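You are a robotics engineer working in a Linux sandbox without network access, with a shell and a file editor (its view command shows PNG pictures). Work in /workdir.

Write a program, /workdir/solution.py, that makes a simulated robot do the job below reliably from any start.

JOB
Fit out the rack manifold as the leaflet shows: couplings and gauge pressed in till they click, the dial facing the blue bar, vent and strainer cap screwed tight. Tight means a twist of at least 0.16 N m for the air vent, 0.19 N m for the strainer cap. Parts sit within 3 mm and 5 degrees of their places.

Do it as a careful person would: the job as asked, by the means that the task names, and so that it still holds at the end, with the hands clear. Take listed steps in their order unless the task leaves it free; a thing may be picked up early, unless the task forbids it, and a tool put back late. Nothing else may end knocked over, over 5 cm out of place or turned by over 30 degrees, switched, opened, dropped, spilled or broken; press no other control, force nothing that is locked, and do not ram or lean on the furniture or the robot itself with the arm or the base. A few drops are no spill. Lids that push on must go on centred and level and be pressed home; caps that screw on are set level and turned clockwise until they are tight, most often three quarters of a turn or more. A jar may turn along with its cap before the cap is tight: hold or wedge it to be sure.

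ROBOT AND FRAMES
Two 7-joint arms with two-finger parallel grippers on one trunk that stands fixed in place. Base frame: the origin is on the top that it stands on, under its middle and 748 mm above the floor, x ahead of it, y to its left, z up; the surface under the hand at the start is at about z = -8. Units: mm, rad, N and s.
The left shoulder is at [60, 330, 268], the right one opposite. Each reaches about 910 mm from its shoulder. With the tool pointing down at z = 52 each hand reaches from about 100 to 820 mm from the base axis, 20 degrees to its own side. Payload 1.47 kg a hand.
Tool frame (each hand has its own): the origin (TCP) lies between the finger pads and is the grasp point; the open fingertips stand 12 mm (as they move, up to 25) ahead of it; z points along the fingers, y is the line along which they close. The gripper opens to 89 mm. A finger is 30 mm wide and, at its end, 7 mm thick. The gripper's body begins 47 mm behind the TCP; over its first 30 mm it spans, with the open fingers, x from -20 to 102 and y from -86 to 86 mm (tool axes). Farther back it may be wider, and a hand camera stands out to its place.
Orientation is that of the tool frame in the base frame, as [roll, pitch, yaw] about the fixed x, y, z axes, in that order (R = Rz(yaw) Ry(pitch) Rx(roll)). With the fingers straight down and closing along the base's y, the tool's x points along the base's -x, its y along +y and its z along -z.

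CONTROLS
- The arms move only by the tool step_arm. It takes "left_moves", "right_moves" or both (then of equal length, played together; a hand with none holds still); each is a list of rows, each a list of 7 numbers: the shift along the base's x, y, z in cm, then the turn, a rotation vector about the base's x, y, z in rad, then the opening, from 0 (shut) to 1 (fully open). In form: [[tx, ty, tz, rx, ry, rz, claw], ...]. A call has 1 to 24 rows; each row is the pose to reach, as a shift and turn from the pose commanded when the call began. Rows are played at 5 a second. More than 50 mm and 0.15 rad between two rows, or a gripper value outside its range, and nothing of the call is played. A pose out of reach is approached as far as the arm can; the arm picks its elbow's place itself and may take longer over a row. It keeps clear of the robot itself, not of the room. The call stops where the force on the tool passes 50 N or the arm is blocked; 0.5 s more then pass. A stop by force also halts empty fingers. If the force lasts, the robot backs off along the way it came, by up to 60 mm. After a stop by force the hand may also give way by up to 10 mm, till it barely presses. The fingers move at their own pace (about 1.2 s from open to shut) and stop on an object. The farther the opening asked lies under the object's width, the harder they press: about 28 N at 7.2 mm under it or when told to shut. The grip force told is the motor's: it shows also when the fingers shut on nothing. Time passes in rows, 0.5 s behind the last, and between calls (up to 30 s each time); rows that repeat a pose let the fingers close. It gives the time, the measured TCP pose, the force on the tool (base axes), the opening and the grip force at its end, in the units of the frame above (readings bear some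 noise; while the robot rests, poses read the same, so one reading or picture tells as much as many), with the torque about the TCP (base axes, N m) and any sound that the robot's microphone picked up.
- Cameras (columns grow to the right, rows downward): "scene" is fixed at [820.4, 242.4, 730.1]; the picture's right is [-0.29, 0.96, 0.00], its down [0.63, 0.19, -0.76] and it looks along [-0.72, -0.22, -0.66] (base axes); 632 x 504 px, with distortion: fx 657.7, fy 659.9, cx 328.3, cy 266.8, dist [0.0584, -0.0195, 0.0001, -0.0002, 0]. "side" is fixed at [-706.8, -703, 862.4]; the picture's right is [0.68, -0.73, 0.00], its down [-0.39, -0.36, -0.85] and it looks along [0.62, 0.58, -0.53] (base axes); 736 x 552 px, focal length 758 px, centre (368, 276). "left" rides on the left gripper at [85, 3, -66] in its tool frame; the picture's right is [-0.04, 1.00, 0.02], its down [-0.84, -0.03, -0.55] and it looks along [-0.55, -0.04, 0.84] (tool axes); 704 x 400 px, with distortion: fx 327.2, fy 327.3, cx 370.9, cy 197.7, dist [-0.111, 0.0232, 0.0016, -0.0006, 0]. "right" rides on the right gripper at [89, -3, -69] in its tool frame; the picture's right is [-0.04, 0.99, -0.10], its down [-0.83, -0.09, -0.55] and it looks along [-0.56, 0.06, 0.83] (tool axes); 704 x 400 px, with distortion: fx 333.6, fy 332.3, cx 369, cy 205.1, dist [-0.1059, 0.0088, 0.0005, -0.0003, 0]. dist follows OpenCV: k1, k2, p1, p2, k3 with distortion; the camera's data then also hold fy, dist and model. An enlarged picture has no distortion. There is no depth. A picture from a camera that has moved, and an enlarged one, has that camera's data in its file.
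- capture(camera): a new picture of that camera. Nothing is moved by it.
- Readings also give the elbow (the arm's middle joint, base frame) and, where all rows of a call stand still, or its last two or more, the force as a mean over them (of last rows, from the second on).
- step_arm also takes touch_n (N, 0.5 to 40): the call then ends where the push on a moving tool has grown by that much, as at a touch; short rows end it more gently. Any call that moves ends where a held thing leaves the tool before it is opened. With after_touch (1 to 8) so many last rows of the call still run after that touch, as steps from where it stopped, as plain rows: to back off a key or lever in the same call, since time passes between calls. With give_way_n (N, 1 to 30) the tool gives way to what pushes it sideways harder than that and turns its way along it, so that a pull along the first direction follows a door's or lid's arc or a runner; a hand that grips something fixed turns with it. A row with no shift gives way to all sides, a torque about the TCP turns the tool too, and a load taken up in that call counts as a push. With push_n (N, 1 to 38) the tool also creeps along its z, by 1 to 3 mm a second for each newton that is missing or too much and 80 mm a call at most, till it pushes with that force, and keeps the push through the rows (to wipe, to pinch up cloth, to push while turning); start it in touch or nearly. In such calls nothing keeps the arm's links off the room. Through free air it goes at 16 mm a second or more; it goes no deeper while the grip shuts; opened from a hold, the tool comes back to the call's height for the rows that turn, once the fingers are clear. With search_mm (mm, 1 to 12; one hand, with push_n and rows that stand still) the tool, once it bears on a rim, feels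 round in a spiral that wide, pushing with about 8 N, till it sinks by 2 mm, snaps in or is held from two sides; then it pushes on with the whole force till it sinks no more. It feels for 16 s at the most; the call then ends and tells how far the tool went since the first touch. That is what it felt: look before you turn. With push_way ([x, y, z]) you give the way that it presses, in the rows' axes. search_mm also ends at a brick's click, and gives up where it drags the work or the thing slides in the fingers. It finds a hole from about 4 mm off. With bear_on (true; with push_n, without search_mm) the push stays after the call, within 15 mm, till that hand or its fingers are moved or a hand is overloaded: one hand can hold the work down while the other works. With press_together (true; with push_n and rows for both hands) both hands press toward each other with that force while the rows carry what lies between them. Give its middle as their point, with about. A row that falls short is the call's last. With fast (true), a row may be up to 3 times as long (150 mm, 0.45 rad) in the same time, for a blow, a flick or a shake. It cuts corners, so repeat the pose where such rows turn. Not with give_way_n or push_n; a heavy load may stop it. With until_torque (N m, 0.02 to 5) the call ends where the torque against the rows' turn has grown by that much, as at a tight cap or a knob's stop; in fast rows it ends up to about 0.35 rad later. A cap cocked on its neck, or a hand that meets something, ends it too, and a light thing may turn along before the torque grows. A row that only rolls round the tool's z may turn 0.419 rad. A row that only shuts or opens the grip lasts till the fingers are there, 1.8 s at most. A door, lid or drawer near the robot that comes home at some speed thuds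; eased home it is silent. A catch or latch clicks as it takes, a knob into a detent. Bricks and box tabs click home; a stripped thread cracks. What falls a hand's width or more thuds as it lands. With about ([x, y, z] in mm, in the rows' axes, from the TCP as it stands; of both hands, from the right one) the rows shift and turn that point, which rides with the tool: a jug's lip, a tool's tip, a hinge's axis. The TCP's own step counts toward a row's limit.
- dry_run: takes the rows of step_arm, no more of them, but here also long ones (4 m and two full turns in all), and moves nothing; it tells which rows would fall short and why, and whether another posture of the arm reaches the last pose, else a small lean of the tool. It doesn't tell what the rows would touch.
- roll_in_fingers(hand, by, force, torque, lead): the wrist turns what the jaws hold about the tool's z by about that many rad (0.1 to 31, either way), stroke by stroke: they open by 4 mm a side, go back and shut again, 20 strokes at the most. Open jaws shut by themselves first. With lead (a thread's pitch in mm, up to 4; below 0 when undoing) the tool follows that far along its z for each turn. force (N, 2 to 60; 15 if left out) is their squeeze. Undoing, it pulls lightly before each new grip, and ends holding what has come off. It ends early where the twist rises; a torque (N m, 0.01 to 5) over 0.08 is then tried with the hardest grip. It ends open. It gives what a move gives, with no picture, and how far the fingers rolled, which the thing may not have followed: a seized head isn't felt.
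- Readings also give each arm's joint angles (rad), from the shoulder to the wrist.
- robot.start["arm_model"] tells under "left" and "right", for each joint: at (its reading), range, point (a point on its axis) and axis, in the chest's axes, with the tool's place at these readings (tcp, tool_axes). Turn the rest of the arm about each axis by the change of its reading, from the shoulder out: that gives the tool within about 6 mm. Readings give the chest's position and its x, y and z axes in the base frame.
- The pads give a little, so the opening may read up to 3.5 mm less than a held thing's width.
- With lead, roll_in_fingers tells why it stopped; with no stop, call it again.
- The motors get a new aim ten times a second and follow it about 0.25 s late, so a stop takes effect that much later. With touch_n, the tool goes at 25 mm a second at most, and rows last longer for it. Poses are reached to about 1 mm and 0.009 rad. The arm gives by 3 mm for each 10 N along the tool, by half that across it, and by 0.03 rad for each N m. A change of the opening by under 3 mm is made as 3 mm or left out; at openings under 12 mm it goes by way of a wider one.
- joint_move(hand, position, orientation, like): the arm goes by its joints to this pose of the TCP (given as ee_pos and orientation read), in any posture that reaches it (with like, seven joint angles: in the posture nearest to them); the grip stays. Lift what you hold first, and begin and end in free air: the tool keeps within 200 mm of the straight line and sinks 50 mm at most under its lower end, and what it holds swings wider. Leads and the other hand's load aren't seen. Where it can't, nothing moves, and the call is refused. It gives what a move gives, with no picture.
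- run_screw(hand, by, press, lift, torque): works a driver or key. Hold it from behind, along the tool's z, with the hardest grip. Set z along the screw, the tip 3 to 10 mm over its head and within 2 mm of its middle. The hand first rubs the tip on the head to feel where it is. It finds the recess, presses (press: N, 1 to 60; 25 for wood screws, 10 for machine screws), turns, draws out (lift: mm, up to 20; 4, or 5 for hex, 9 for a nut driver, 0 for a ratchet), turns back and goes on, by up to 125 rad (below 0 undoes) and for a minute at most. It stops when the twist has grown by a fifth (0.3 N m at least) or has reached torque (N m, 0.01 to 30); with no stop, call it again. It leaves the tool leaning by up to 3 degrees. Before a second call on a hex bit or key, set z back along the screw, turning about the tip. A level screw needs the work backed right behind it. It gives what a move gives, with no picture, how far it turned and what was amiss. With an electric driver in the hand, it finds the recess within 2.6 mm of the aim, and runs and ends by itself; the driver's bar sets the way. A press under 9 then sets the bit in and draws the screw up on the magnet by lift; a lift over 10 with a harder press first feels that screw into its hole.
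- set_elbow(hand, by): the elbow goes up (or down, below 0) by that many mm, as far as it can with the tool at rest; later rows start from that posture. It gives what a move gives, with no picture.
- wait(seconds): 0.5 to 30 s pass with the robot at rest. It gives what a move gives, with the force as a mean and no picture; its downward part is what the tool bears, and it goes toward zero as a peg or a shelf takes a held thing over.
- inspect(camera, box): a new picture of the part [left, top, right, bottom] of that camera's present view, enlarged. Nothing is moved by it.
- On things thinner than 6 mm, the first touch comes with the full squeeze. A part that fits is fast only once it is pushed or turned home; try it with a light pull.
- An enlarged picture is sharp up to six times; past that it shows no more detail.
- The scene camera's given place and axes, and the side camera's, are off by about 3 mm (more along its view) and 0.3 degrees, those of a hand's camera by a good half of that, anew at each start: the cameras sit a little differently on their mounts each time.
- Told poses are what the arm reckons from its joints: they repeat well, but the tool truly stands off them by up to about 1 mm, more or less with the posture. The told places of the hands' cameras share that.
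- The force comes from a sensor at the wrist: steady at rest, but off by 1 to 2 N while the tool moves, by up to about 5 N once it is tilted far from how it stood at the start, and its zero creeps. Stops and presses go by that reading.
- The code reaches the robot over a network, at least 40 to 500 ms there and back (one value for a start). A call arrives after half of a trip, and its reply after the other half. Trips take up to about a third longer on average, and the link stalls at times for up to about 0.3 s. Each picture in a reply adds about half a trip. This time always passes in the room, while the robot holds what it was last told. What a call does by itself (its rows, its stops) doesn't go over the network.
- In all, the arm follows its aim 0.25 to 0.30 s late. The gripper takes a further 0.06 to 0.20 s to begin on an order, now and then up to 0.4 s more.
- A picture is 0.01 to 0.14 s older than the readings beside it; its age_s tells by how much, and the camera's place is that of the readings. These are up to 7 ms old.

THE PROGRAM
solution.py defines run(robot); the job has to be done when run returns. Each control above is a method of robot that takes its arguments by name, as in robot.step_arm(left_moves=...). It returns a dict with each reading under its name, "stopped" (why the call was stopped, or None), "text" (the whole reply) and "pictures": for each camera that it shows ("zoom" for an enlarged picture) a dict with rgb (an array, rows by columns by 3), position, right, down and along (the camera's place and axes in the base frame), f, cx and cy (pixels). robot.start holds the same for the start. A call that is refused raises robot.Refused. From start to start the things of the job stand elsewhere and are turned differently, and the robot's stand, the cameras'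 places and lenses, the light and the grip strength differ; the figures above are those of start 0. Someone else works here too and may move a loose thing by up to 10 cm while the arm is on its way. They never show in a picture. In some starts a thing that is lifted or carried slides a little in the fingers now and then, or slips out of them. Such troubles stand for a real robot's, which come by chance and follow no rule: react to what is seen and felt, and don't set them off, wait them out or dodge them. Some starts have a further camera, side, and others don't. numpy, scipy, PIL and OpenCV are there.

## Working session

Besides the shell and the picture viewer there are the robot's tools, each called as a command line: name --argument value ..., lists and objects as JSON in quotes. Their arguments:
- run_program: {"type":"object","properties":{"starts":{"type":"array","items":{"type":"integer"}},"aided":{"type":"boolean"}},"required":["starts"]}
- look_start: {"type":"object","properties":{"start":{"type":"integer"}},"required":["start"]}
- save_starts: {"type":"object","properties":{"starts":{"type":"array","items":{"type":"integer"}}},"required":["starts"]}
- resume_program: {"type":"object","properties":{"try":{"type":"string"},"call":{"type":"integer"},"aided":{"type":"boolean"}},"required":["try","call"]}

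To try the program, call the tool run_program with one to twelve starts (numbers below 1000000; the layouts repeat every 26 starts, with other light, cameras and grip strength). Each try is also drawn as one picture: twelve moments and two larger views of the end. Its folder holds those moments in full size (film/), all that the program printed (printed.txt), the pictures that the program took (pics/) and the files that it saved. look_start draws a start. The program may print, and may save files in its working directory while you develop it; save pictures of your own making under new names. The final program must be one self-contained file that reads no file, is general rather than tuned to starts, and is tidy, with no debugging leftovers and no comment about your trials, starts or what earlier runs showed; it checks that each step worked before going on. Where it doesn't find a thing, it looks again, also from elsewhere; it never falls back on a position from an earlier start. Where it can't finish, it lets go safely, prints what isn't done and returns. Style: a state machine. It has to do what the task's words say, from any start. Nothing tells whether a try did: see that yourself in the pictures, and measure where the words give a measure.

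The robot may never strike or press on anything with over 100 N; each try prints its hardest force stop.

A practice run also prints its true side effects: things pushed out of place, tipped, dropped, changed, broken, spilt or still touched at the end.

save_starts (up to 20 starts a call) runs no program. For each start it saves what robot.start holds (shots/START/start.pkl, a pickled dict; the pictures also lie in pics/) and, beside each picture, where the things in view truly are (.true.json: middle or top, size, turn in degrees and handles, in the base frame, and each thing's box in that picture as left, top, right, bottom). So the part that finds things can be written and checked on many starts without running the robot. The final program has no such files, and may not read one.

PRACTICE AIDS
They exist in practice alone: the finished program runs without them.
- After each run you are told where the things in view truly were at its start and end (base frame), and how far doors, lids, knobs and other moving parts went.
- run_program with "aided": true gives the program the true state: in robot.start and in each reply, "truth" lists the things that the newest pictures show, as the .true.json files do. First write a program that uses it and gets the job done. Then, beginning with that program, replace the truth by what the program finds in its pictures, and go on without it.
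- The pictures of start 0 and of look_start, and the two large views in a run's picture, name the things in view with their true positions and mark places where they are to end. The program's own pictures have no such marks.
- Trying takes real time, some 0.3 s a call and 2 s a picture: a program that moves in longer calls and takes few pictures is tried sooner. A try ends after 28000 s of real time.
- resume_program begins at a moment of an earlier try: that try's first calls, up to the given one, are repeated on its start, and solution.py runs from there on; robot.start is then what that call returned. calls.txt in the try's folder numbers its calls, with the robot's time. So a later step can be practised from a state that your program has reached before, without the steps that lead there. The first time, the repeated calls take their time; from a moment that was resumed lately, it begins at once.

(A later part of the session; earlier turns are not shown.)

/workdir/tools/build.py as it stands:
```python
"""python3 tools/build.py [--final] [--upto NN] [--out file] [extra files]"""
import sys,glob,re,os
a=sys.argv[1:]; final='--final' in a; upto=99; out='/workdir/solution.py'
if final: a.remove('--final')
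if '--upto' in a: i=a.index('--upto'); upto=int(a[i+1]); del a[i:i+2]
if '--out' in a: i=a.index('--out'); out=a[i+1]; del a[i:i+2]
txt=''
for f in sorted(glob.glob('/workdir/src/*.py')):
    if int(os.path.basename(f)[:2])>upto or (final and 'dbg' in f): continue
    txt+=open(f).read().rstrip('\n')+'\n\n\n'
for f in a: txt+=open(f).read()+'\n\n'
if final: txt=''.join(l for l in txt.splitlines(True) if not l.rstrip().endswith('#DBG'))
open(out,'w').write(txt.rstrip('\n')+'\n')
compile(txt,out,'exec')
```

run_program --starts '[192,193,194]' --aided true

```text
start 192: the program ran to its end; ended at 1140 s after 499 calls; force stops 0; side effects: none; picture: runs/037_start192/film.png
truly, at the start (base frame, mm): mesh strainer middle [351.0, -606.0, 18.0], turned -55.0 degrees; blue port coupling middle [436.0, -111.0, 5.0], turned 139.0 degrees; blue port coupling middle [434.0, 218.0, 5.0], turned -38.0 degrees; blue port coupling middle [164.0, 185.0, 5.0], turned 82.0 degrees; red port coupling middle [219.0, -166.0, 5.0], turned -113.0 degrees; red port coupling middle [259.0, 249.0, 5.0], turned -107.0 degrees; red port coupling middle [130.0, 71.0, 5.0], turned 179.0 degrees; strainer cap middle [444.0, -179.0, 6.0], turned -79.0 degrees; air vent middle [277.0, -602.0, 7.0], turned -35.0 degrees; push-in gauge middle [444.0, -439.0, 4.0], turned -171.0 degrees; manifold leaflet middle [610.0, -110.0, 133.0], turned -87.0 degrees
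truly, at the end (base frame, mm): mesh strainer middle [491.0, -175.0, 5.0], turned 147.0 degrees; blue port coupling middle [453.0, -118.0, 5.0], turned 46.0 degrees; blue port coupling middle [377.0, 318.0, 5.0], turned 85.0 degrees; blue port coupling middle [267.0, 21.0, 5.0], turned -91.0 degrees; red port coupling middle [305.0, -107.0, 56.0], turned -87.0 degrees; red port coupling middle [413.0, -87.0, 5.0], turned -16.0 degrees; red port coupling middle [130.0, 71.0, 5.0], turned 179.0 degrees; strainer cap middle [187.0, -313.0, 6.0], turned 25.0 degrees; air vent middle [195.0, -415.0, 7.0], turned 47.0 degrees; push-in gauge middle [309.0, -358.0, 12.0], turned -138.0 degrees
Not done: red 1 (not reached)
Not done: red 2 (dropped)
Not done: red 3 (not reached)
Not done: blue 1 (dropped)
Not done: blue 2 (not reached)
Not done: blue 3 (dropped)
Not done: strainer (the right arm was stopped: stopped (right hand): the held thing left the tool; the commanded pose is now the measured one)
Not done: cap (dropped)
Not done: vent (dropped)
Not done: gauge (dropped)

start 193: the program ran to its end; ended at 825 s after 378 calls; force stops 0; side effects: mf red was dropped, not set down; picture: runs/037_start193/film.png
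truly, at the start (base frame, mm): mesh strainer middle [198.0, -432.0, 24.0], turned 139.0 degrees; blue port coupling middle [290.0, -80.0, 27.0], turned 110.0 degrees; blue port coupling middle [44.0, 88.0, 11.0], turned 30.0 degrees; blue port coupling middle [404.0, -36.0, 11.0], turned -135.0 degrees; red port coupling middle [142.0, 91.0, 11.0], turned -85.0 degrees; red port coupling middle [122.0, -220.0, 11.0], turned -6.0 degrees; red port coupling middle [447.0, 92.0, 11.0], turned -146.0 degrees; strainer cap middle [83.0, -547.0, 12.0], turned 15.0 degrees; air vent middle [419.0, -349.0, 13.0], turned 34.0 degrees; push-in gauge middle [338.0, -423.0, 39.0], turned 5.0 degrees; manifold leaflet middle [572.0, -234.0, 127.0], turned -85.0 degrees; thread tape roll middle [592.0, 151.0, 7.0], turned -84.0 degrees; parts carton middle [582.0, 282.0, 44.0], turned -60.0 degrees
truly, at the end (base frame, mm): mesh strainer middle [204.0, -463.0, 24.0], turned 138.0 degrees; blue port coupling middle [290.0, -80.0, 27.0], turned 110.0 degrees; blue port coupling middle [384.0, 31.0, 11.0], turned 71.0 degrees; blue port coupling middle [447.0, -66.0, 11.0], turned 171.0 degrees; red port coupling middle [142.0, 91.0, 11.0], turned -85.0 degrees; red port coupling middle [122.0, -220.0, 11.0], turned -6.0 degrees; red port coupling middle [371.0, -14.0, 11.0], turned -179.0 degrees; strainer cap middle [336.0, -791.0, 20.0], turned -67.0 degrees; air vent middle [378.0, -404.0, 13.0], turned -85.0 degrees; push-in gauge middle [344.0, -420.0, 32.0], turned -2.0 degrees
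Not done: red 1 (dropped)
Not done: red 2 (dropped)
Not done: red 3 (dropped)
Not done: blue 1 (not reached)
Not done: blue 2 (the left hand met something on its way down)
Not done: blue 3 (not reached)
Not done: strainer (dropped)
Not done: cap (the strainer cap has moved)
Not done: vent (the air vent has moved)
Not done: gauge (dropped)

start 194: the program ran to its end; ended at 1060 s after 550 calls; force stops 0; side effects: mf blue was dropped, not set down; picture: runs/037_start194/film.png
truly, at the start (base frame, mm): mesh strainer middle [452.0, -82.0, 17.0], turned 33.0 degrees; blue port coupling middle [92.0, 31.0, 4.0], turned -110.0 degrees; blue port coupling middle [186.0, -189.0, 4.0], turned -49.0 degrees; blue port coupling middle [194.0, -80.0, 4.0], turned 80.0 degrees; red port coupling middle [129.0, -115.0, 4.0], turned -92.0 degrees; red port coupling middle [253.0, 15.0, 4.0], turned 35.0 degrees; red port coupling middle [191.0, 278.0, 4.0], turned -123.0 degrees; strainer cap middle [509.0, -307.0, 5.0], turned -121.0 degrees; air vent middle [349.0, -496.0, 6.0], turned -158.0 degrees; push-in gauge middle [182.0, -279.0, 4.0], turned 30.0 degrees; manifold leaflet middle [637.0, -101.0, 129.0], turned -85.0 degrees; thread tape roll middle [596.0, 249.0, 1.0], turned -120.0 degrees
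truly, at the end (base frame, mm): mesh strainer middle [103.0, -244.0, 5.0], turned 11.0 degrees; blue port coupling middle [157.0, 126.0, 21.0], turned -13.0 degrees; blue port coupling middle [140.0, -377.0, 4.0], turned -128.0 degrees; blue port coupling middle [194.0, -74.0, 4.0], turned 145.0 degrees; red port coupling middle [319.0, 43.0, 12.0], turned 27.0 degrees; red port coupling middle [490.0, -219.0, 4.0], turned 60.0 degrees; red port coupling middle [414.0, 153.0, 4.0], turned -68.0 degrees; strainer cap middle [332.0, -158.0, 54.0], turned -59.0 degrees; air vent middle [382.0, -285.0, 54.0], turned -46.0 degrees; push-in gauge middle [264.0, -441.0, 11.0], turned -52.0 degrees
Not done: red 1 (dropped)
Not done: red 2 (dropped)
Not done: red 3 (dropped)
Not done: blue 1 (dropped)
Not done: blue 2 (dropped)
Not done: blue 3 (dropped)
Not done: strainer (dropped)
Not done: cap (dropped)
Not done: vent (dropped)
Not done: gauge (dropped)
```

```bash
cd /workdir && python3 tools/build.py && wc -l src/* && cat src/00_head.py src/05_dbg.py src/10_geometry.py
```

```text
    12 src/00_head.py
    58 src/05_dbg.py
   167 src/10_geometry.py
   167 src/20_arm.py
   155 src/30_view.py
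   173 src/40_rig.py
   239 src/50_plan.py
   163 src/60_manifold.py
   342 src/65_parts.py
   162 src/70_room.py
   346 src/75_grips.py
   165 src/80_survey.py
   275 src/85_hands.py
   242 src/90_job.py
  2666 total
from contextlib import suppress
from copy import copy
from dataclasses import dataclass
from functools import cached_property

import cv2
import numpy as np
from scipy import ndimage
from scipy.optimize import least_squares
from scipy.sparse.csgraph import dijkstra
from scipy.spatial.transform import Rotation

import pickle as _pickle, time as _time
np.set_printoptions(suppress=True, linewidth=200, precision=2)
class DBG:
    views = []; notes = []; t0 = _time.time(); rig = None; n = 0; f = None; truth = {}; off = False
    @classmethod
    def log(c, *a):
        if c.off: return print(*a) if c.off in ('print','all') else None
        if c.f is None: c.f = open('log.txt', 'w')
        print('[%d %.0fs cpu%.0f real%.0f]' % (c.n, c.rig.readings['time'] if c.rig else 0, _time.process_time(), _time.time() - c.t0), *[round(float(x), 2) if isinstance(x, (float, np.floating)) else x for x in a], file=c.f, flush=True)
    @classmethod
    def call(c, rig, control, args, r):
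        c.rig = rig; c.n += 1
        if 'truth' in r: c.truth = r['truth']
        if control in ('capture', 'inspect'): return
        h = args.get('hand') or ('left' if 'left_moves' in args else 'right')
        ex = {k: v for k, v in r.items() if not k.startswith(('stopped', 'text', 'time', 'truth', 'pictures', 'chest', 'arm_model', 'left_', 'right_')) and 'joints allow' not in k and 'stops so' not in k}
        op = {k: v for k, v in args.items() if k not in ('hand', 'left_moves', 'right_moves', 'position', 'orientation', 'like')}
        if control == 'dry_run': return c.log('  . dry', ex)
        c.log('  .', control[:5], h[0], op or '', r[h + '_ee_pos'], 'F', r[h + '_force'], 'T', r[h + '_ft_torque'], 'w', r[h + '_width'], r[h + '_gripper_force'], 'q', np.round(r[h + '_joint angles'], 2), (r['stopped'] or '')[:130], ex or '')
    @classmethod
    def view(c, v):
        v.n = c.n; c.views.append(dict(png=cv2.imencode(".png", v.rgb)[1], focal=v.focal, middle=v.middle, distortion=v.distortion, n=c.n, camera=v.camera, pose=v.pose.copy(), told=v.told, balls=v.robot_balls.astype(np.float32), truth=c.truth))
    @classmethod
    def note(c, tag, **k): c.notes.append(dict(tag=tag, n=c.n, **k))
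    @classmethod
    def dump(c): _pickle.dump(dict(views=c.views, notes=c.notes), open('dbg.pkl', 'wb'))


    NAME = {'red coupling': 'red port coupling', 'blue coupling': 'blue port coupling', 'air vent': 'air vent', 'strainer': 'mesh strainer', 'strainer cap': 'strainer cap', 'gauge': 'push-in gauge'}
    @classmethod
    def true_miss(c, part, tag='TRUE', axes=None):
        ts = [t for t in (c.truth or []) if t['name'] == c.NAME[part.kind.name]]
        if not ts: return c.log(tag, part.kind.name, part.centre)
        t = min(ts, key=lambda t: np.linalg.norm(t['centre'] - part.centre)); d = t['centre'] - part.centre
        c.log(tag, part.kind.name, 'true-model', d.round(1), '' if axes is None else (d @ axes).round(1), 'tilt', t['tilt'], 'yaw', t['yaw'], 'model yaw %.0f' % np.degrees(np.arctan2(part.pose[1, 0], part.pose[0, 0])), 'foot/top', (np.array(t['foot_top_z']) - [part.at(0)[2], part.at(part.kind.length)[2]]).round(1))
    @classmethod
    def held(c, H, tag):
        p = H.held_part(); T = H.rig.pose(H.load.hand)
        c.note('held', what=tag, pose=p.pose.copy(), tool=T, kind=p.kind.name, ports={k: q.pose.copy() for k, q in H.room.in_ports.items()})
        c.true_miss(p, 'HELD ' + tag, T[:3, :3])
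    @classmethod
    def peek(c, rig, hand, part):
        if c.truth: rig.look(hand); c.true_miss(part)
    @classmethod
    def checkpoint(c, job):
        K = list(dict.fromkeys(STEPS.values())); r = job.room
        c.note('check', time=job.rig.readings['time'], numbers=r.manifold.numbers, bare=np.packbits(r.bare), leaflet=[b.__dict__ for b in r.leaflet], loose=[(K.index(p.kind), p.pose) for p in r.loose], ports={k: p.pose for k, p in r.in_ports.items()}, done=set(job.done), corr=dict(job.rig.corrections), tones=dict(job.rig.bench_tones), aim=dict(job.rig.aim), jaws=dict(job.rig.jaws))
    resume = None; skip = ()
    @classmethod
    def main(c, job):
        if c.resume:
            d = c.resume; K = list(dict.fromkeys(STEPS.values())); r = job.room; r.set_manifold(Manifold(*d['numbers'])); r.bare = np.unpackbits(d['bare'])[:r.bare.size].reshape(r.bare.shape) > 0
            for b in d['leaflet']: B = Box.__new__(Box); B.__dict__.update(b); r.leaflet.append(B)
            r.loose = [Part(K[k], r.manifold.scale, p) for k, p in d['loose']]; r.in_ports = {k: Part(STEPS[k], r.manifold.scale, p) for k, p in d['ports'].items()}; r.map_unknown()
            job.done = d['done']; job.rig.corrections.update(d['corr']); job.rig.bench_tones.update(d['tones']); job.rig.aim = d['aim']; job.rig.jaws = d['jaws']; job.survey = job.choose
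        job.done |= set(c.skip)
        try: job.run()
        finally: c.dump()
# ----------------------------------------------------------------------------
# Geometry
# ----------------------------------------------------------------------------
EX, EY, UP = np.eye(3)


def norm(v):
    return np.linalg.norm(v, axis=-1)


def unit(v):
    v = np.asarray(v, float)
    return v / np.maximum(norm(v), 1e-9)[..., None]


def level(angle):
    """The level unit vector that has this heading."""
    return np.array([np.cos(angle), np.sin(angle), 0.0])


def heading(v):
    return float(np.arctan2(v[1], v[0]))


def wrap(angle):
    return (angle + np.pi) % (2 * np.pi) - np.pi


def around(count):
    return np.arange(count) * 2 * np.pi / count


def angle_between(a, b):
    return float(np.arccos(np.clip(unit(a) @ unit(b), -1, 1)))


def turn(vector):
    return Rotation.from_rotvec(vector).as_matrix()


def turn_between(start, end):
    """Rotation vector, in base axes, from the axes of one pose to those of another."""
    return Rotation.from_matrix(end[..., :3, :3] @ np.swapaxes(start[..., :3, :3], -1, -2)).as_rotvec()


def roll_pitch_yaw(pose):
    yaw = heading(pose[:3, 0])
    rest = turn(-yaw * UP) @ pose[:3, :3]
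    return [heading([rest[1, 1], -rest[1, 2]]), heading([rest[0, 0], -rest[2, 0]]), yaw]


def axes_from(z, x):
    """Right-handed axes with the given z and with x as near as may be to the given x."""
    z = unit(z)
    y = np.cross(z, x)
    if norm(y) < 1e-6:
        y = np.cross(z, np.roll(z, 1) * [1, -1, 1])
    y = unit(y)
    return np.stack([np.cross(y, z), y, z], 1)


def pose_of(axes, place):
    pose = np.eye(4)
    pose[:3, :3], pose[:3, 3] = axes, place
    return pose


def inverse(pose):
    return pose_of(pose[:3, :3].T, -pose[:3, :3].T @ pose[:3, 3])


def carry(pose, points):
    return np.asarray(points, float) @ pose[:3, :3].T + pose[:3, 3]


def shifted(pose, shift):
    return pose_of(pose[:3, :3], pose[:3, 3] + shift)


def turned(pose, vector, about=None):
    about = pose[:3, 3] if about is None else about
    axes = turn(vector)
    return pose_of(axes @ pose[:3, :3], about + axes @ (pose[:3, 3] - about))


def corner_distance(side, end):
    return np.hypot(np.maximum(side, 0), np.maximum(end, 0)) + np.minimum(np.maximum(side, end), 0)


def first_hit(enter, leave):
    return np.where((enter < leave) & (enter > 0), enter, np.inf)


class Box:
    def __init__(self, pose, low, high):
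        low, high = np.array(low, float), np.array(high, float)
        self.centre, self.axes, self.half = carry(pose, (low + high) / 2), pose[:3, :3], (high - low) / 2
        self.extent = np.abs(self.axes) @ self.half

    def distance(self, points):
        out = np.abs((points - self.centre) @ self.axes) - self.half
        return norm(np.maximum(out, 0)) + np.minimum(out.max(-1), 0)

    def hit(self, eye, rays):
        ways = rays @ self.axes + 1e-9
        middle, half = (self.centre - eye) @ self.axes / ways, self.half / np.abs(ways)
        return first_hit((middle - half).max(-1), (middle + half).min(-1))


class Drum:
    def __init__(self, start, end, radius):
        start, end = np.array(start, float), np.array(end, float)
        self.centre, self.axis = (start + end) / 2, unit(end - start)
        self.half, self.radius = norm(end - start) / 2, radius
        self.extent = np.abs(self.axis) * self.half + radius * np.sqrt(np.maximum(1 - self.axis ** 2, 0))

    def distance(self, points):
        offset = points - self.centre
        along = offset @ self.axis
        side = np.sqrt(np.maximum((offset ** 2).sum(-1) - along ** 2, 0)) - self.radius
        return corner_distance(side, np.abs(along) - self.half)

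    def hit(self, eye, rays):
        offset = self.centre - eye
        along, ways = offset @ self.axis, rays @ self.axis + 1e-9
        across = np.maximum((rays ** 2).sum(-1) - ways ** 2, 1e-9)
        nearest = (rays @ offset - along * ways) / across
        chord = np.sqrt(np.maximum(nearest ** 2 - (offset @ offset - along ** 2 - self.radius ** 2) / across, 0))
        middle, half = along / ways, self.half / np.abs(ways)
        return first_hit(np.maximum(nearest - chord, middle - half), np.minimum(nearest + chord, middle + half))

    def mirror(self, points, rays):
        """The directions in which rays leave the points of the surface that they hit."""
        along = ((points - self.centre) @ self.axis)[..., None]
        normals = np.where(np.abs(along) > self.half - 0.01, self.axis, unit(points - self.centre - along * self.axis))
        return unit(rays - 2 * (rays * normals).sum(-1, keepdims=True) * normals)


class Heap:
    """Whatever stands, up to a height, on the marked cells of a level grid."""

    def __init__(self, marked, corner, pitch, top):
        self.corner, self.pitch, self.top = corner, pitch, top
        self.field = pitch * (ndimage.distance_transform_edt(~marked) - ndimage.distance_transform_edt(marked) - 1)
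        self.centre, self.extent = np.zeros(3), np.array([np.inf, np.inf, top])

    def distance(self, points):
        side = sample(self.field, (points - self.corner)[..., 1::-1] / self.pitch)
        return corner_distance(side, points[..., 2] - self.top)


def clearance(solids, centres, radii, enough=40.0):
    """Least gap between each set of balls (one set a row) and the solids, capped at `enough`."""
    points = centres.reshape(-1, 3)
    radius = np.broadcast_to(radii, centres.shape[:-1]).reshape(-1)
    gap = np.full(len(points), enough)
    columns = np.ascontiguousarray(points.T, np.float32)
    reach = (radius + enough).astype(np.float32)
    for solid in solids:
        near = np.flatnonzero(np.abs(columns[1] - solid.centre[1]) < reach + solid.extent[1])
        for k in (0, 2):
            near = near[np.abs(columns[k, near] - solid.centre[k]) < reach[near] + solid.extent[k]]
        if len(near):
            gap[near] = np.minimum(gap[near], solid.distance(points[near]) - radius[near])
    return gap.reshape(centres.shape[:-1]).min(-1)
```

```bash
cd /workdir && cat src/20_arm.py src/30_view.py
```

```text
# ----------------------------------------------------------------------------
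# The robot's body: shape and kinematics
# ----------------------------------------------------------------------------
HANDS = ("left", "right")
FULL_OPENING = 88.7
PAD_HALF_WIDTH = 16.0
JOINT_MARGIN = 0.09
JOINT_STIFFNESS = np.array([1500, 1150, 750, 780, 800, 700, 800.0])  # N m per rad


def other(hand):
    return HANDS[hand == "left"]


def tip_reach(opening):
    """How far the fingertips stand ahead of the TCP at this opening."""
    return float(np.interp(opening, [0, 15, 30, 45, 60, 75, 89], [24.2, 24.8, 24.6, 23.4, 21.0, 17.2, 12.0]))


def finger_balls(opening):
    """Balls (x, y, z, radius; tool frame) that cover both fingers and their links."""
    tip, face = tip_reach(opening), opening / 2
    balls = [(x, face + 3.2, tip - z, 3.3) for x in (-13, -6.5, 0, 6.5, 13) for z in (3.1, 9)]
    balls += [(x, face + 4, tip - z, 4.2) for x in (-12, 0, 12) for z in (15, 22, 30, 37)]
    balls += [(x, face + 8.5, tip - z, 4.3) for x in (-4, 4) for z in (12, 20, 28, 36)]
    balls += [(x, face + 9.5, tip - 46, 8.5) for x in (-7, 7)]
    balls += [(0, face + 26, tip - 61, 11), (0, face + 43 - opening / 8, tip - 69 - opening / 8, 11)]
    balls = np.array(balls)
    return np.vstack([balls, balls * [1, -1, 1, 1]])


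def palm_balls(mount):
    """Balls that cover the gripper's body and the camera on its mount (tool frame)."""
    camera = mount[:3, 3] - 15 * mount[:3, 2]
    balls = [(x, y, -61, 15) for x in (-11, 11) for y in (-36, -12, 12, 36)]
    balls += [(0, y, -85, 31) for y in (-24, 0, 24)] + [(0, y, -115, 37) for y in (-16, 16)]
    balls += [(0, 0, -147, 46), (0, 0, -180, 42), (0, 42, -172, 16), (-42, 0, -94, 23), (-42, 0, -116, 23)]
    balls += [(*camera, 21), (*((camera + [37, 0, -125]) / 2), 14)]
    return np.array(balls)


def stand_solids(arms):
    """The post between the arms, and the column under each arm."""
    solids = [Drum([0, 0, -30], [0, 0, 45], 53), Drum([0, 0, 0], [0, 0, 90], 40),
              Box(np.eye(4), [-118, -30, 78], [72, 30, 110]), Drum([0, 0, 100], [-210, 0, 920], 27)]
    for arm in arms:
        foot = arm.shoulder * [1, 1, 0]
        solids += [Drum(foot - 30 * UP, foot + 12 * UP, 64), Drum(foot, arm.shoulder, 50)]
    return solids


def foot_plates(arms):
    return [Box(pose_of(np.eye(3), arm.shoulder * [1, 1, 0]), [-93, -67, -30], [82, 67, 1]) for arm in arms]


class Arm:
    """Kinematics of one arm, for many postures at a time."""

    def __init__(self, model, chest):
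        self.at = np.array(model["at"])
        self.low, self.high = np.array(model["range"]).T
        self.points = carry(chest, model["point"])
        self.axes = unit(model["axis"]) @ chest[:3, :3].T
        tool_axes = Rotation.from_matrix(np.array(model["tool_axes"]).T).as_matrix()
        self.tool = chest @ pose_of(tool_axes, model["tcp"])
        self.cross = np.array([np.cross(axis, np.eye(3)).T for axis in self.axes])
        self.shoulder = self.points[0]
        self.sense = np.sign(self.axes[0, 2])

    def chain(self, joints):
        """Points and axes of the joints, and the tool's pose, for each row of joint angles."""
        count = len(joints)
        sine, versine = np.sin(joints - self.at), 1 - np.cos(joints - self.at)
        axes = np.broadcast_to(np.eye(3), (count, 3, 3))
        place, last = np.broadcast_to(self.points[0], (count, 3)), self.points[0]
        points, directions = np.empty((count, 7, 3)), np.empty((count, 7, 3))
        for k, cross in enumerate(self.cross):
            place, last = place + axes @ (self.points[k] - last), self.points[k]
            points[:, k], directions[:, k] = place, axes @ self.axes[k]
            axes = axes @ (np.eye(3) + sine[:, k, None, None] * cross + versine[:, k, None, None] * (cross @ cross))
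        tool = np.tile(np.eye(4), (count, 1, 1))
        tool[:, :3, :3], tool[:, :3, 3] = axes @ self.tool[:3, :3], place + axes @ (self.tool[:3, 3] - last)
        return points, directions, tool

    def link_balls(self, points, directions):
        """Centres and radii of balls that cover the links from the shoulder to the flange."""
        shoulder, upper, elbow, wrist, flange = (points[:, k] for k in (0, 2, 3, 4, 6))
        at_shoulder, at_elbow, forearm, at_wrist, tool = (self.sense * directions[:, k] for k in (1, 3, 4, 5, 6))
        rise = unit(upper - shoulder)
        balls = [(shoulder + aside * at_shoulder + along * rise, radius) for aside, along, radius in (
            (0, 0, 62), (68, 0, 62), (72, 52, 52), (68, 105, 56), (0, 105, 54), (0, 160, 50), (0, 220, 52))]
        balls += [(elbow + 8 * at_elbow, 56), (elbow - 58 * at_elbow, 56)]
        balls += [(wrist - aside * at_elbow - back * forearm, radius) for aside, back, radius in (
            (58, 270, 56), (0, 255, 50), (0, 200, 47), (0, 150, 47))]
        balls += [(wrist - aside * at_wrist - back * forearm, radius) for aside, back, radius in (
            (42, 105, 44), (58, 55, 40), (50, 0, 48), (-5, 0, 48))]
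        balls += [(flange - 100 * tool, 48), (flange - 55 * tool, 43)]
        return np.stack([centre for centre, _ in balls], 1), np.array([radius for _, radius in balls], float)

    def solve(self, poses, joints, rounds=8):
        """Joint angles that reach the poses by least movement from `joints`, and which of them do."""
        joints = np.array(joints, float)
        open_rows = np.arange(len(joints))
        for count in range(rounds + 1):
            points, directions, tool = self.chain(joints[open_rows])
            goal = poses[open_rows]
            error = np.hstack([(goal[:, :3, 3] - tool[:, :3, 3]) / 300, turn_between(tool, goal)])
            busy = norm(error) > 1.5e-3
            open_rows = open_rows[busy]
            if count == rounds or not len(open_rows):
                break
            sweep = np.cross(directions[busy], tool[busy, None, :3, 3] - points[busy]) / 300
            effect = np.concatenate([sweep, directions[busy]], 2)
            gram = np.swapaxes(effect, 1, 2) @ effect + 2e-3 * np.eye(6)
            step = (effect @ np.linalg.solve(gram, error[busy, :, None]))[..., 0]
            joints[open_rows] += step / np.maximum(np.abs(step).max(1, keepdims=True) / 0.5, 1)
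        reached = np.ones(len(joints), bool)
        reached[open_rows] = False
        return joints, reached

    def postures(self, poses, near):
        """Postures of several kinds that reach the poses, one of them like `near`: (index of the pose, joint angles)."""
        offset = poses[:, :3, 3] - 240 * poses[:, :3, 2] - self.shoulder
        kinds = [(0, 0, 0)] + [(swing, roll, 1.2) for swing in (0, -0.9, 0.9) for roll in (0, -1.7, 1.7)]
        kinds += [(side * swing, side * roll, bend) for side in (-1, 1)
                  for swing, roll, bend in ((1.7, -1.2, 1.2), (0.9, 2.6, -0.7), (1.5, 2.0, -0.9), (0.5, 0, -0.5))]
        index = np.repeat(np.flatnonzero(norm(offset) < 720), len(kinds))
        if not len(index):
            return index, np.empty((0, 7))
        swing, roll, bend = np.tile(kinds, (len(index) // len(kinds), 1)).T
        span = norm(offset[index])
        seeds = np.zeros((len(index), 7))
        seeds[:, 0] = self.sense * np.arctan2(offset[index, 1], offset[index, 0]) + swing
        seeds[:, 1] = np.interp(span, [150, 400, 650], [-1.0, 0.1, 1.0])
        seeds[:, 2], seeds[:, 4], seeds[:, 5] = -0.8 * swing, roll, bend
        seeds[:, 3] = np.interp(span, [150, 400, 650], [2.7, 1.9, 0.8])
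        seeds[::len(kinds), :6] = near[:6]
        tool = self.chain(seeds)[2]
        wanted = poses[index, :3, 0]
        seeds[:, 6] = self.sense * np.arctan2((wanted * tool[:, :3, 1]).sum(1), (wanted * tool[:, :3, 0]).sum(1))
        joints, reached = self.solve(poses[index], seeds, 20)
        middle = (self.low + self.high) / 2
        joints = middle + wrap(joints - middle)
        good = reached & (self.room(joints) > JOINT_MARGIN)
        return index[good], joints[good]

    def room(self, joints):
        """How far the joint that is nearest to a limit stays from it."""
        return np.minimum(joints - self.low, self.high - joints).min(-1)

    def strain(self, joints):
        """A cost for postures that are near a limit, near a singular pose or much twisted."""
        near_limit = np.maximum(0.55 - np.minimum(joints - self.low, self.high - joints), 0).sum(-1)
        singular = np.maximum(0.45 - np.abs(joints[..., 5]), 0) + np.maximum(0.9 - joints[..., 3], 0)
        return 3 * near_limit + 3 * singular + 0.25 * joints[..., 2] ** 2 + 0.06 * joints[..., 4] ** 2

    def compliance(self, joints):
        """The shift (mm) and turn (rad) of the tool for each N and N m that acts on it."""
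        points, directions, tool = (item[0] for item in self.chain(joints[None]))
        effect = np.hstack([np.cross(directions, tool[:3, 3] - points) / 1000, directions]).T
        give = effect / JOINT_STIFFNESS @ effect.T
        give[:3] *= 1000
        give[:3, :3] += 0.13 * (np.eye(3) + np.outer(tool[:3, 2], tool[:3, 2]))
        give[3:, 3:] += 0.03 * np.eye(3)
        return give


# ----------------------------------------------------------------------------
# Pictures
# ----------------------------------------------------------------------------
USUAL_BENCH_TONES = (-0.5, -0.08, 4.95)


def ramp(value, low, high):
    """Rises from 0 at `low` to 1 at `high` (or falls, where `high` is the smaller)."""
    return np.clip((value - low) / (high - low), 0, 1)


def sample(image, pixels, outside=0.0):
    return ndimage.map_coordinates(image, [pixels[..., 1], pixels[..., 0]], order=1, cval=outside)


def disc(radius):
    return cv2.getStructuringElement(cv2.MORPH_ELLIPSE, (2 * radius + 1,) * 2)


def lattice(low, high, pitch, height):
    """Level grid of places; its rows run along x, its columns along y."""
    x, y = np.meshgrid(np.arange(low[0], high[0], pitch), np.arange(low[1], high[1], pitch), indexing="ij")
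    return np.stack([x, y, np.full_like(x, height)], -1)


class View:
    """A picture and the camera that took it."""

    def __init__(self, picture, camera, correction):
        self.camera = camera
        self.rgb = np.ascontiguousarray(picture["rgb"], np.uint8)
        axes = np.stack([picture["right"], picture["down"], picture["along"]], 1)
        self.told = pose_of(Rotation.from_matrix(axes).as_matrix(), picture["position"])
        self.pose = self.told @ correction
        self.focal = np.array([picture["f"], picture.get("fy", picture["f"])], float)
        self.middle = np.array([picture["cx"], picture["cy"]]) - 0.5
        self.distortion = np.array(picture.get("dist", np.zeros(5)), float)
        self.size = np.array(self.rgb.shape[1::-1])
        self.robot_balls = np.empty((0, 4))
        self.bench_tones = USUAL_BENCH_TONES

    @property
    def eye(self):
        return self.pose[:3, 3]

    def depth(self, points):
        return (points - self.eye) @ self.pose[:3, 2]

    def project(self, points):
        local = (np.asarray(points, float) - self.eye) @ self.pose[:3, :3]
        x, y = np.moveaxis(local[..., :2] / np.maximum(local[..., 2:], 1), -1, 0)
        if self.distortion.any():
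            k1, k2, p1, p2, k3 = self.distortion
            r2 = np.minimum(x * x + y * y, 3)
            grow = 1 + r2 * (k1 + r2 * (k2 + r2 * k3))
            skew = 2 * np.clip(p1 * y + p2 * x, -0.02, 0.02)
            x, y = x * (grow + skew) + p2 * r2, y * (grow + skew) + p1 * r2
        return np.stack([x, y], -1) * self.focal + self.middle

    def shows(self, points, border=0):
        pixels = self.project(points)
        return ((pixels >= border) & (pixels <= self.size - 1 - border)).all(-1) & (self.depth(points) > 20)

    def rays(self, pixels):
        flat = ((np.asarray(pixels, float) - self.middle) / self.focal).reshape(-1, 1, 2)
        flat = cv2.undistortPointsIter(flat, np.eye(3), self.distortion, None, None, (cv2.TERM_CRITERIA_COUNT, 9, 0))
        flat = flat.reshape(np.shape(pixels))
        return flat @ self.pose[:3, :2].T + self.pose[:3, 2]

    def on_level(self, pixels, height):
        rays = self.rays(pixels)
        return self.eye + rays * (height - self.eye[2]) / np.minimum(rays[..., 2:], -1e-3)

    def flat(self, image, places, outside=0.0):
        """The values of an image of this view at a grid of places."""
        pixels = self.project(places).astype(np.float32)
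        pixels[self.depth(places) < 20] = -9
        return cv2.remap(image, pixels, None, cv2.INTER_LINEAR, borderValue=outside)

    @cached_property
    def grey(self):
        return self.rgb.mean(2, dtype=np.float32)

    @cached_property
    def layers(self):
        return cv2.split(cv2.GaussianBlur(np.float32(self.rgb), (0, 0), 0.6))

    def tones(self):
        """Logarithms of red over green, of blue over green, and of green."""
        red, green, blue = np.moveaxis(np.log(cv2.GaussianBlur(self.rgb + np.float32(12), (0, 0), 0.5)), -1, 0)
        return red - green, blue - green, green

    @cached_property
    def colours(self):
        """For each colour, how much each pixel is of it, from 0 to 255."""
        warm, cool, light = self.tones()
        bench_warm, bench_cool, bench_light = self.bench_tones
        lit = ramp(light + np.maximum(np.maximum(warm, cool), 0) - bench_light, -1.2, -0.9)
        red = lit * ramp(warm - np.maximum(cool, -cool / 2), 0.3, 0.7)
        blue = lit * ramp(cool - bench_cool, 0.1, 0.25) * ramp(cool - warm - bench_cool + bench_warm, 0.1, 0.45)
        green = lit * ramp(cool - bench_cool, -0.08, -0.18) * ramp(warm, -0.1, -0.22)
        brass = lit * ramp(cool - bench_cool / 2, -0.22, -0.42) * ramp(warm, -0.3, -0.15) * (1 - red)
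        dull = np.maximum(1 - red - blue - green ** 3 - brass, 0)
        bench = lit * dull * ramp(warm / bench_warm, 0.35, 0.65)
        nearby = cv2.blur(bench * (light - bench_light), (121, 121)) / (cv2.blur(bench, (121, 121)) + 0.02)
        dark = (dull - bench) * ramp(light - bench_light - nearby, -0.1, -0.3)
        shares = {"red": red, "blue": blue, "green": green, "brass": brass, "bench": bench, "dark": dark,
                  "grey": dull - bench, "any": 1 - bench}
        return {name: np.uint8(255 * share) for name, share in shares.items()}


class Cover:
    """Where known things, given as solids with their colours, and the robot stand in a picture."""

    def __init__(self, view, coloured_solids, bench):
        step = 3
        rays = view.rays(np.stack(np.meshgrid(*(np.arange(0, side, step) for side in view.size)), -1))
        ways = unit(rays).astype(np.float32)
        depth = np.full(rays.shape[:2], np.inf, np.float32)
        front = np.full(rays.shape[:2], "", "U5")

        def sighted(centre, radius):
            offset = np.float32(centre - view.eye)
            if norm(offset) < radius:
                return np.nonzero(depth)
            return np.nonzero(ways @ offset > np.sqrt(offset @ offset - radius ** 2))

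        def enter(where, depths, colour):
            front[tuple(index[depths < depth[where]] for index in where)] = colour
            depth[where] = np.minimum(depth[where], depths)

        def spread(image, shrink):
            return shrink(image, 2, origin=-1).repeat(step, 0).repeat(step, 1)[:view.size[1], :view.size[0]]

        for solid, colour in coloured_solids:
            where = sighted(solid.centre, norm(solid.extent))
            depths = solid.hit(view.eye, rays[where])
            depths[depths * np.minimum(rays[where][:, 2], -1e-6) < bench - 1 - view.eye[2]] = np.inf
            enter(where, depths, colour or "any")
        for ball in view.robot_balls + [0, 0, 0, 2.5]:
            if norm(ball[:3] - view.eye) > ball[3] + 10 and view.depth(ball[:3]) > -ball[3]:
                enter(sighted(ball[:3], ball[3]), view.depth(ball[:3]), "any")
        self.depth = spread(depth, ndimage.minimum_filter)
        # For each colour, where the known things may show it themselves.
        self.explains = {name: np.isfinite(self.depth) for name in ("grey", "dark", "any")}
        for name in ("red", "blue", "green", "brass"):
            self.explains[name] = spread((front == name) | (front == "any"), ndimage.maximum_filter)


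def bench_tones(views, places):
    """The tones of the blue-green bench top as one camera renders it, from places where most is bare."""
    tones = np.concatenate([np.transpose([sample(tone, view.project(places[view.shows(places)]))
                                          for tone in view.tones()]) for view in views])
    tones = tones[(tones[:, 0] < -0.12) & (tones[:, 2] > 4.1)]
    return np.median(tones, 0) if len(tones) > 50 else USUAL_BENCH_TONES
```

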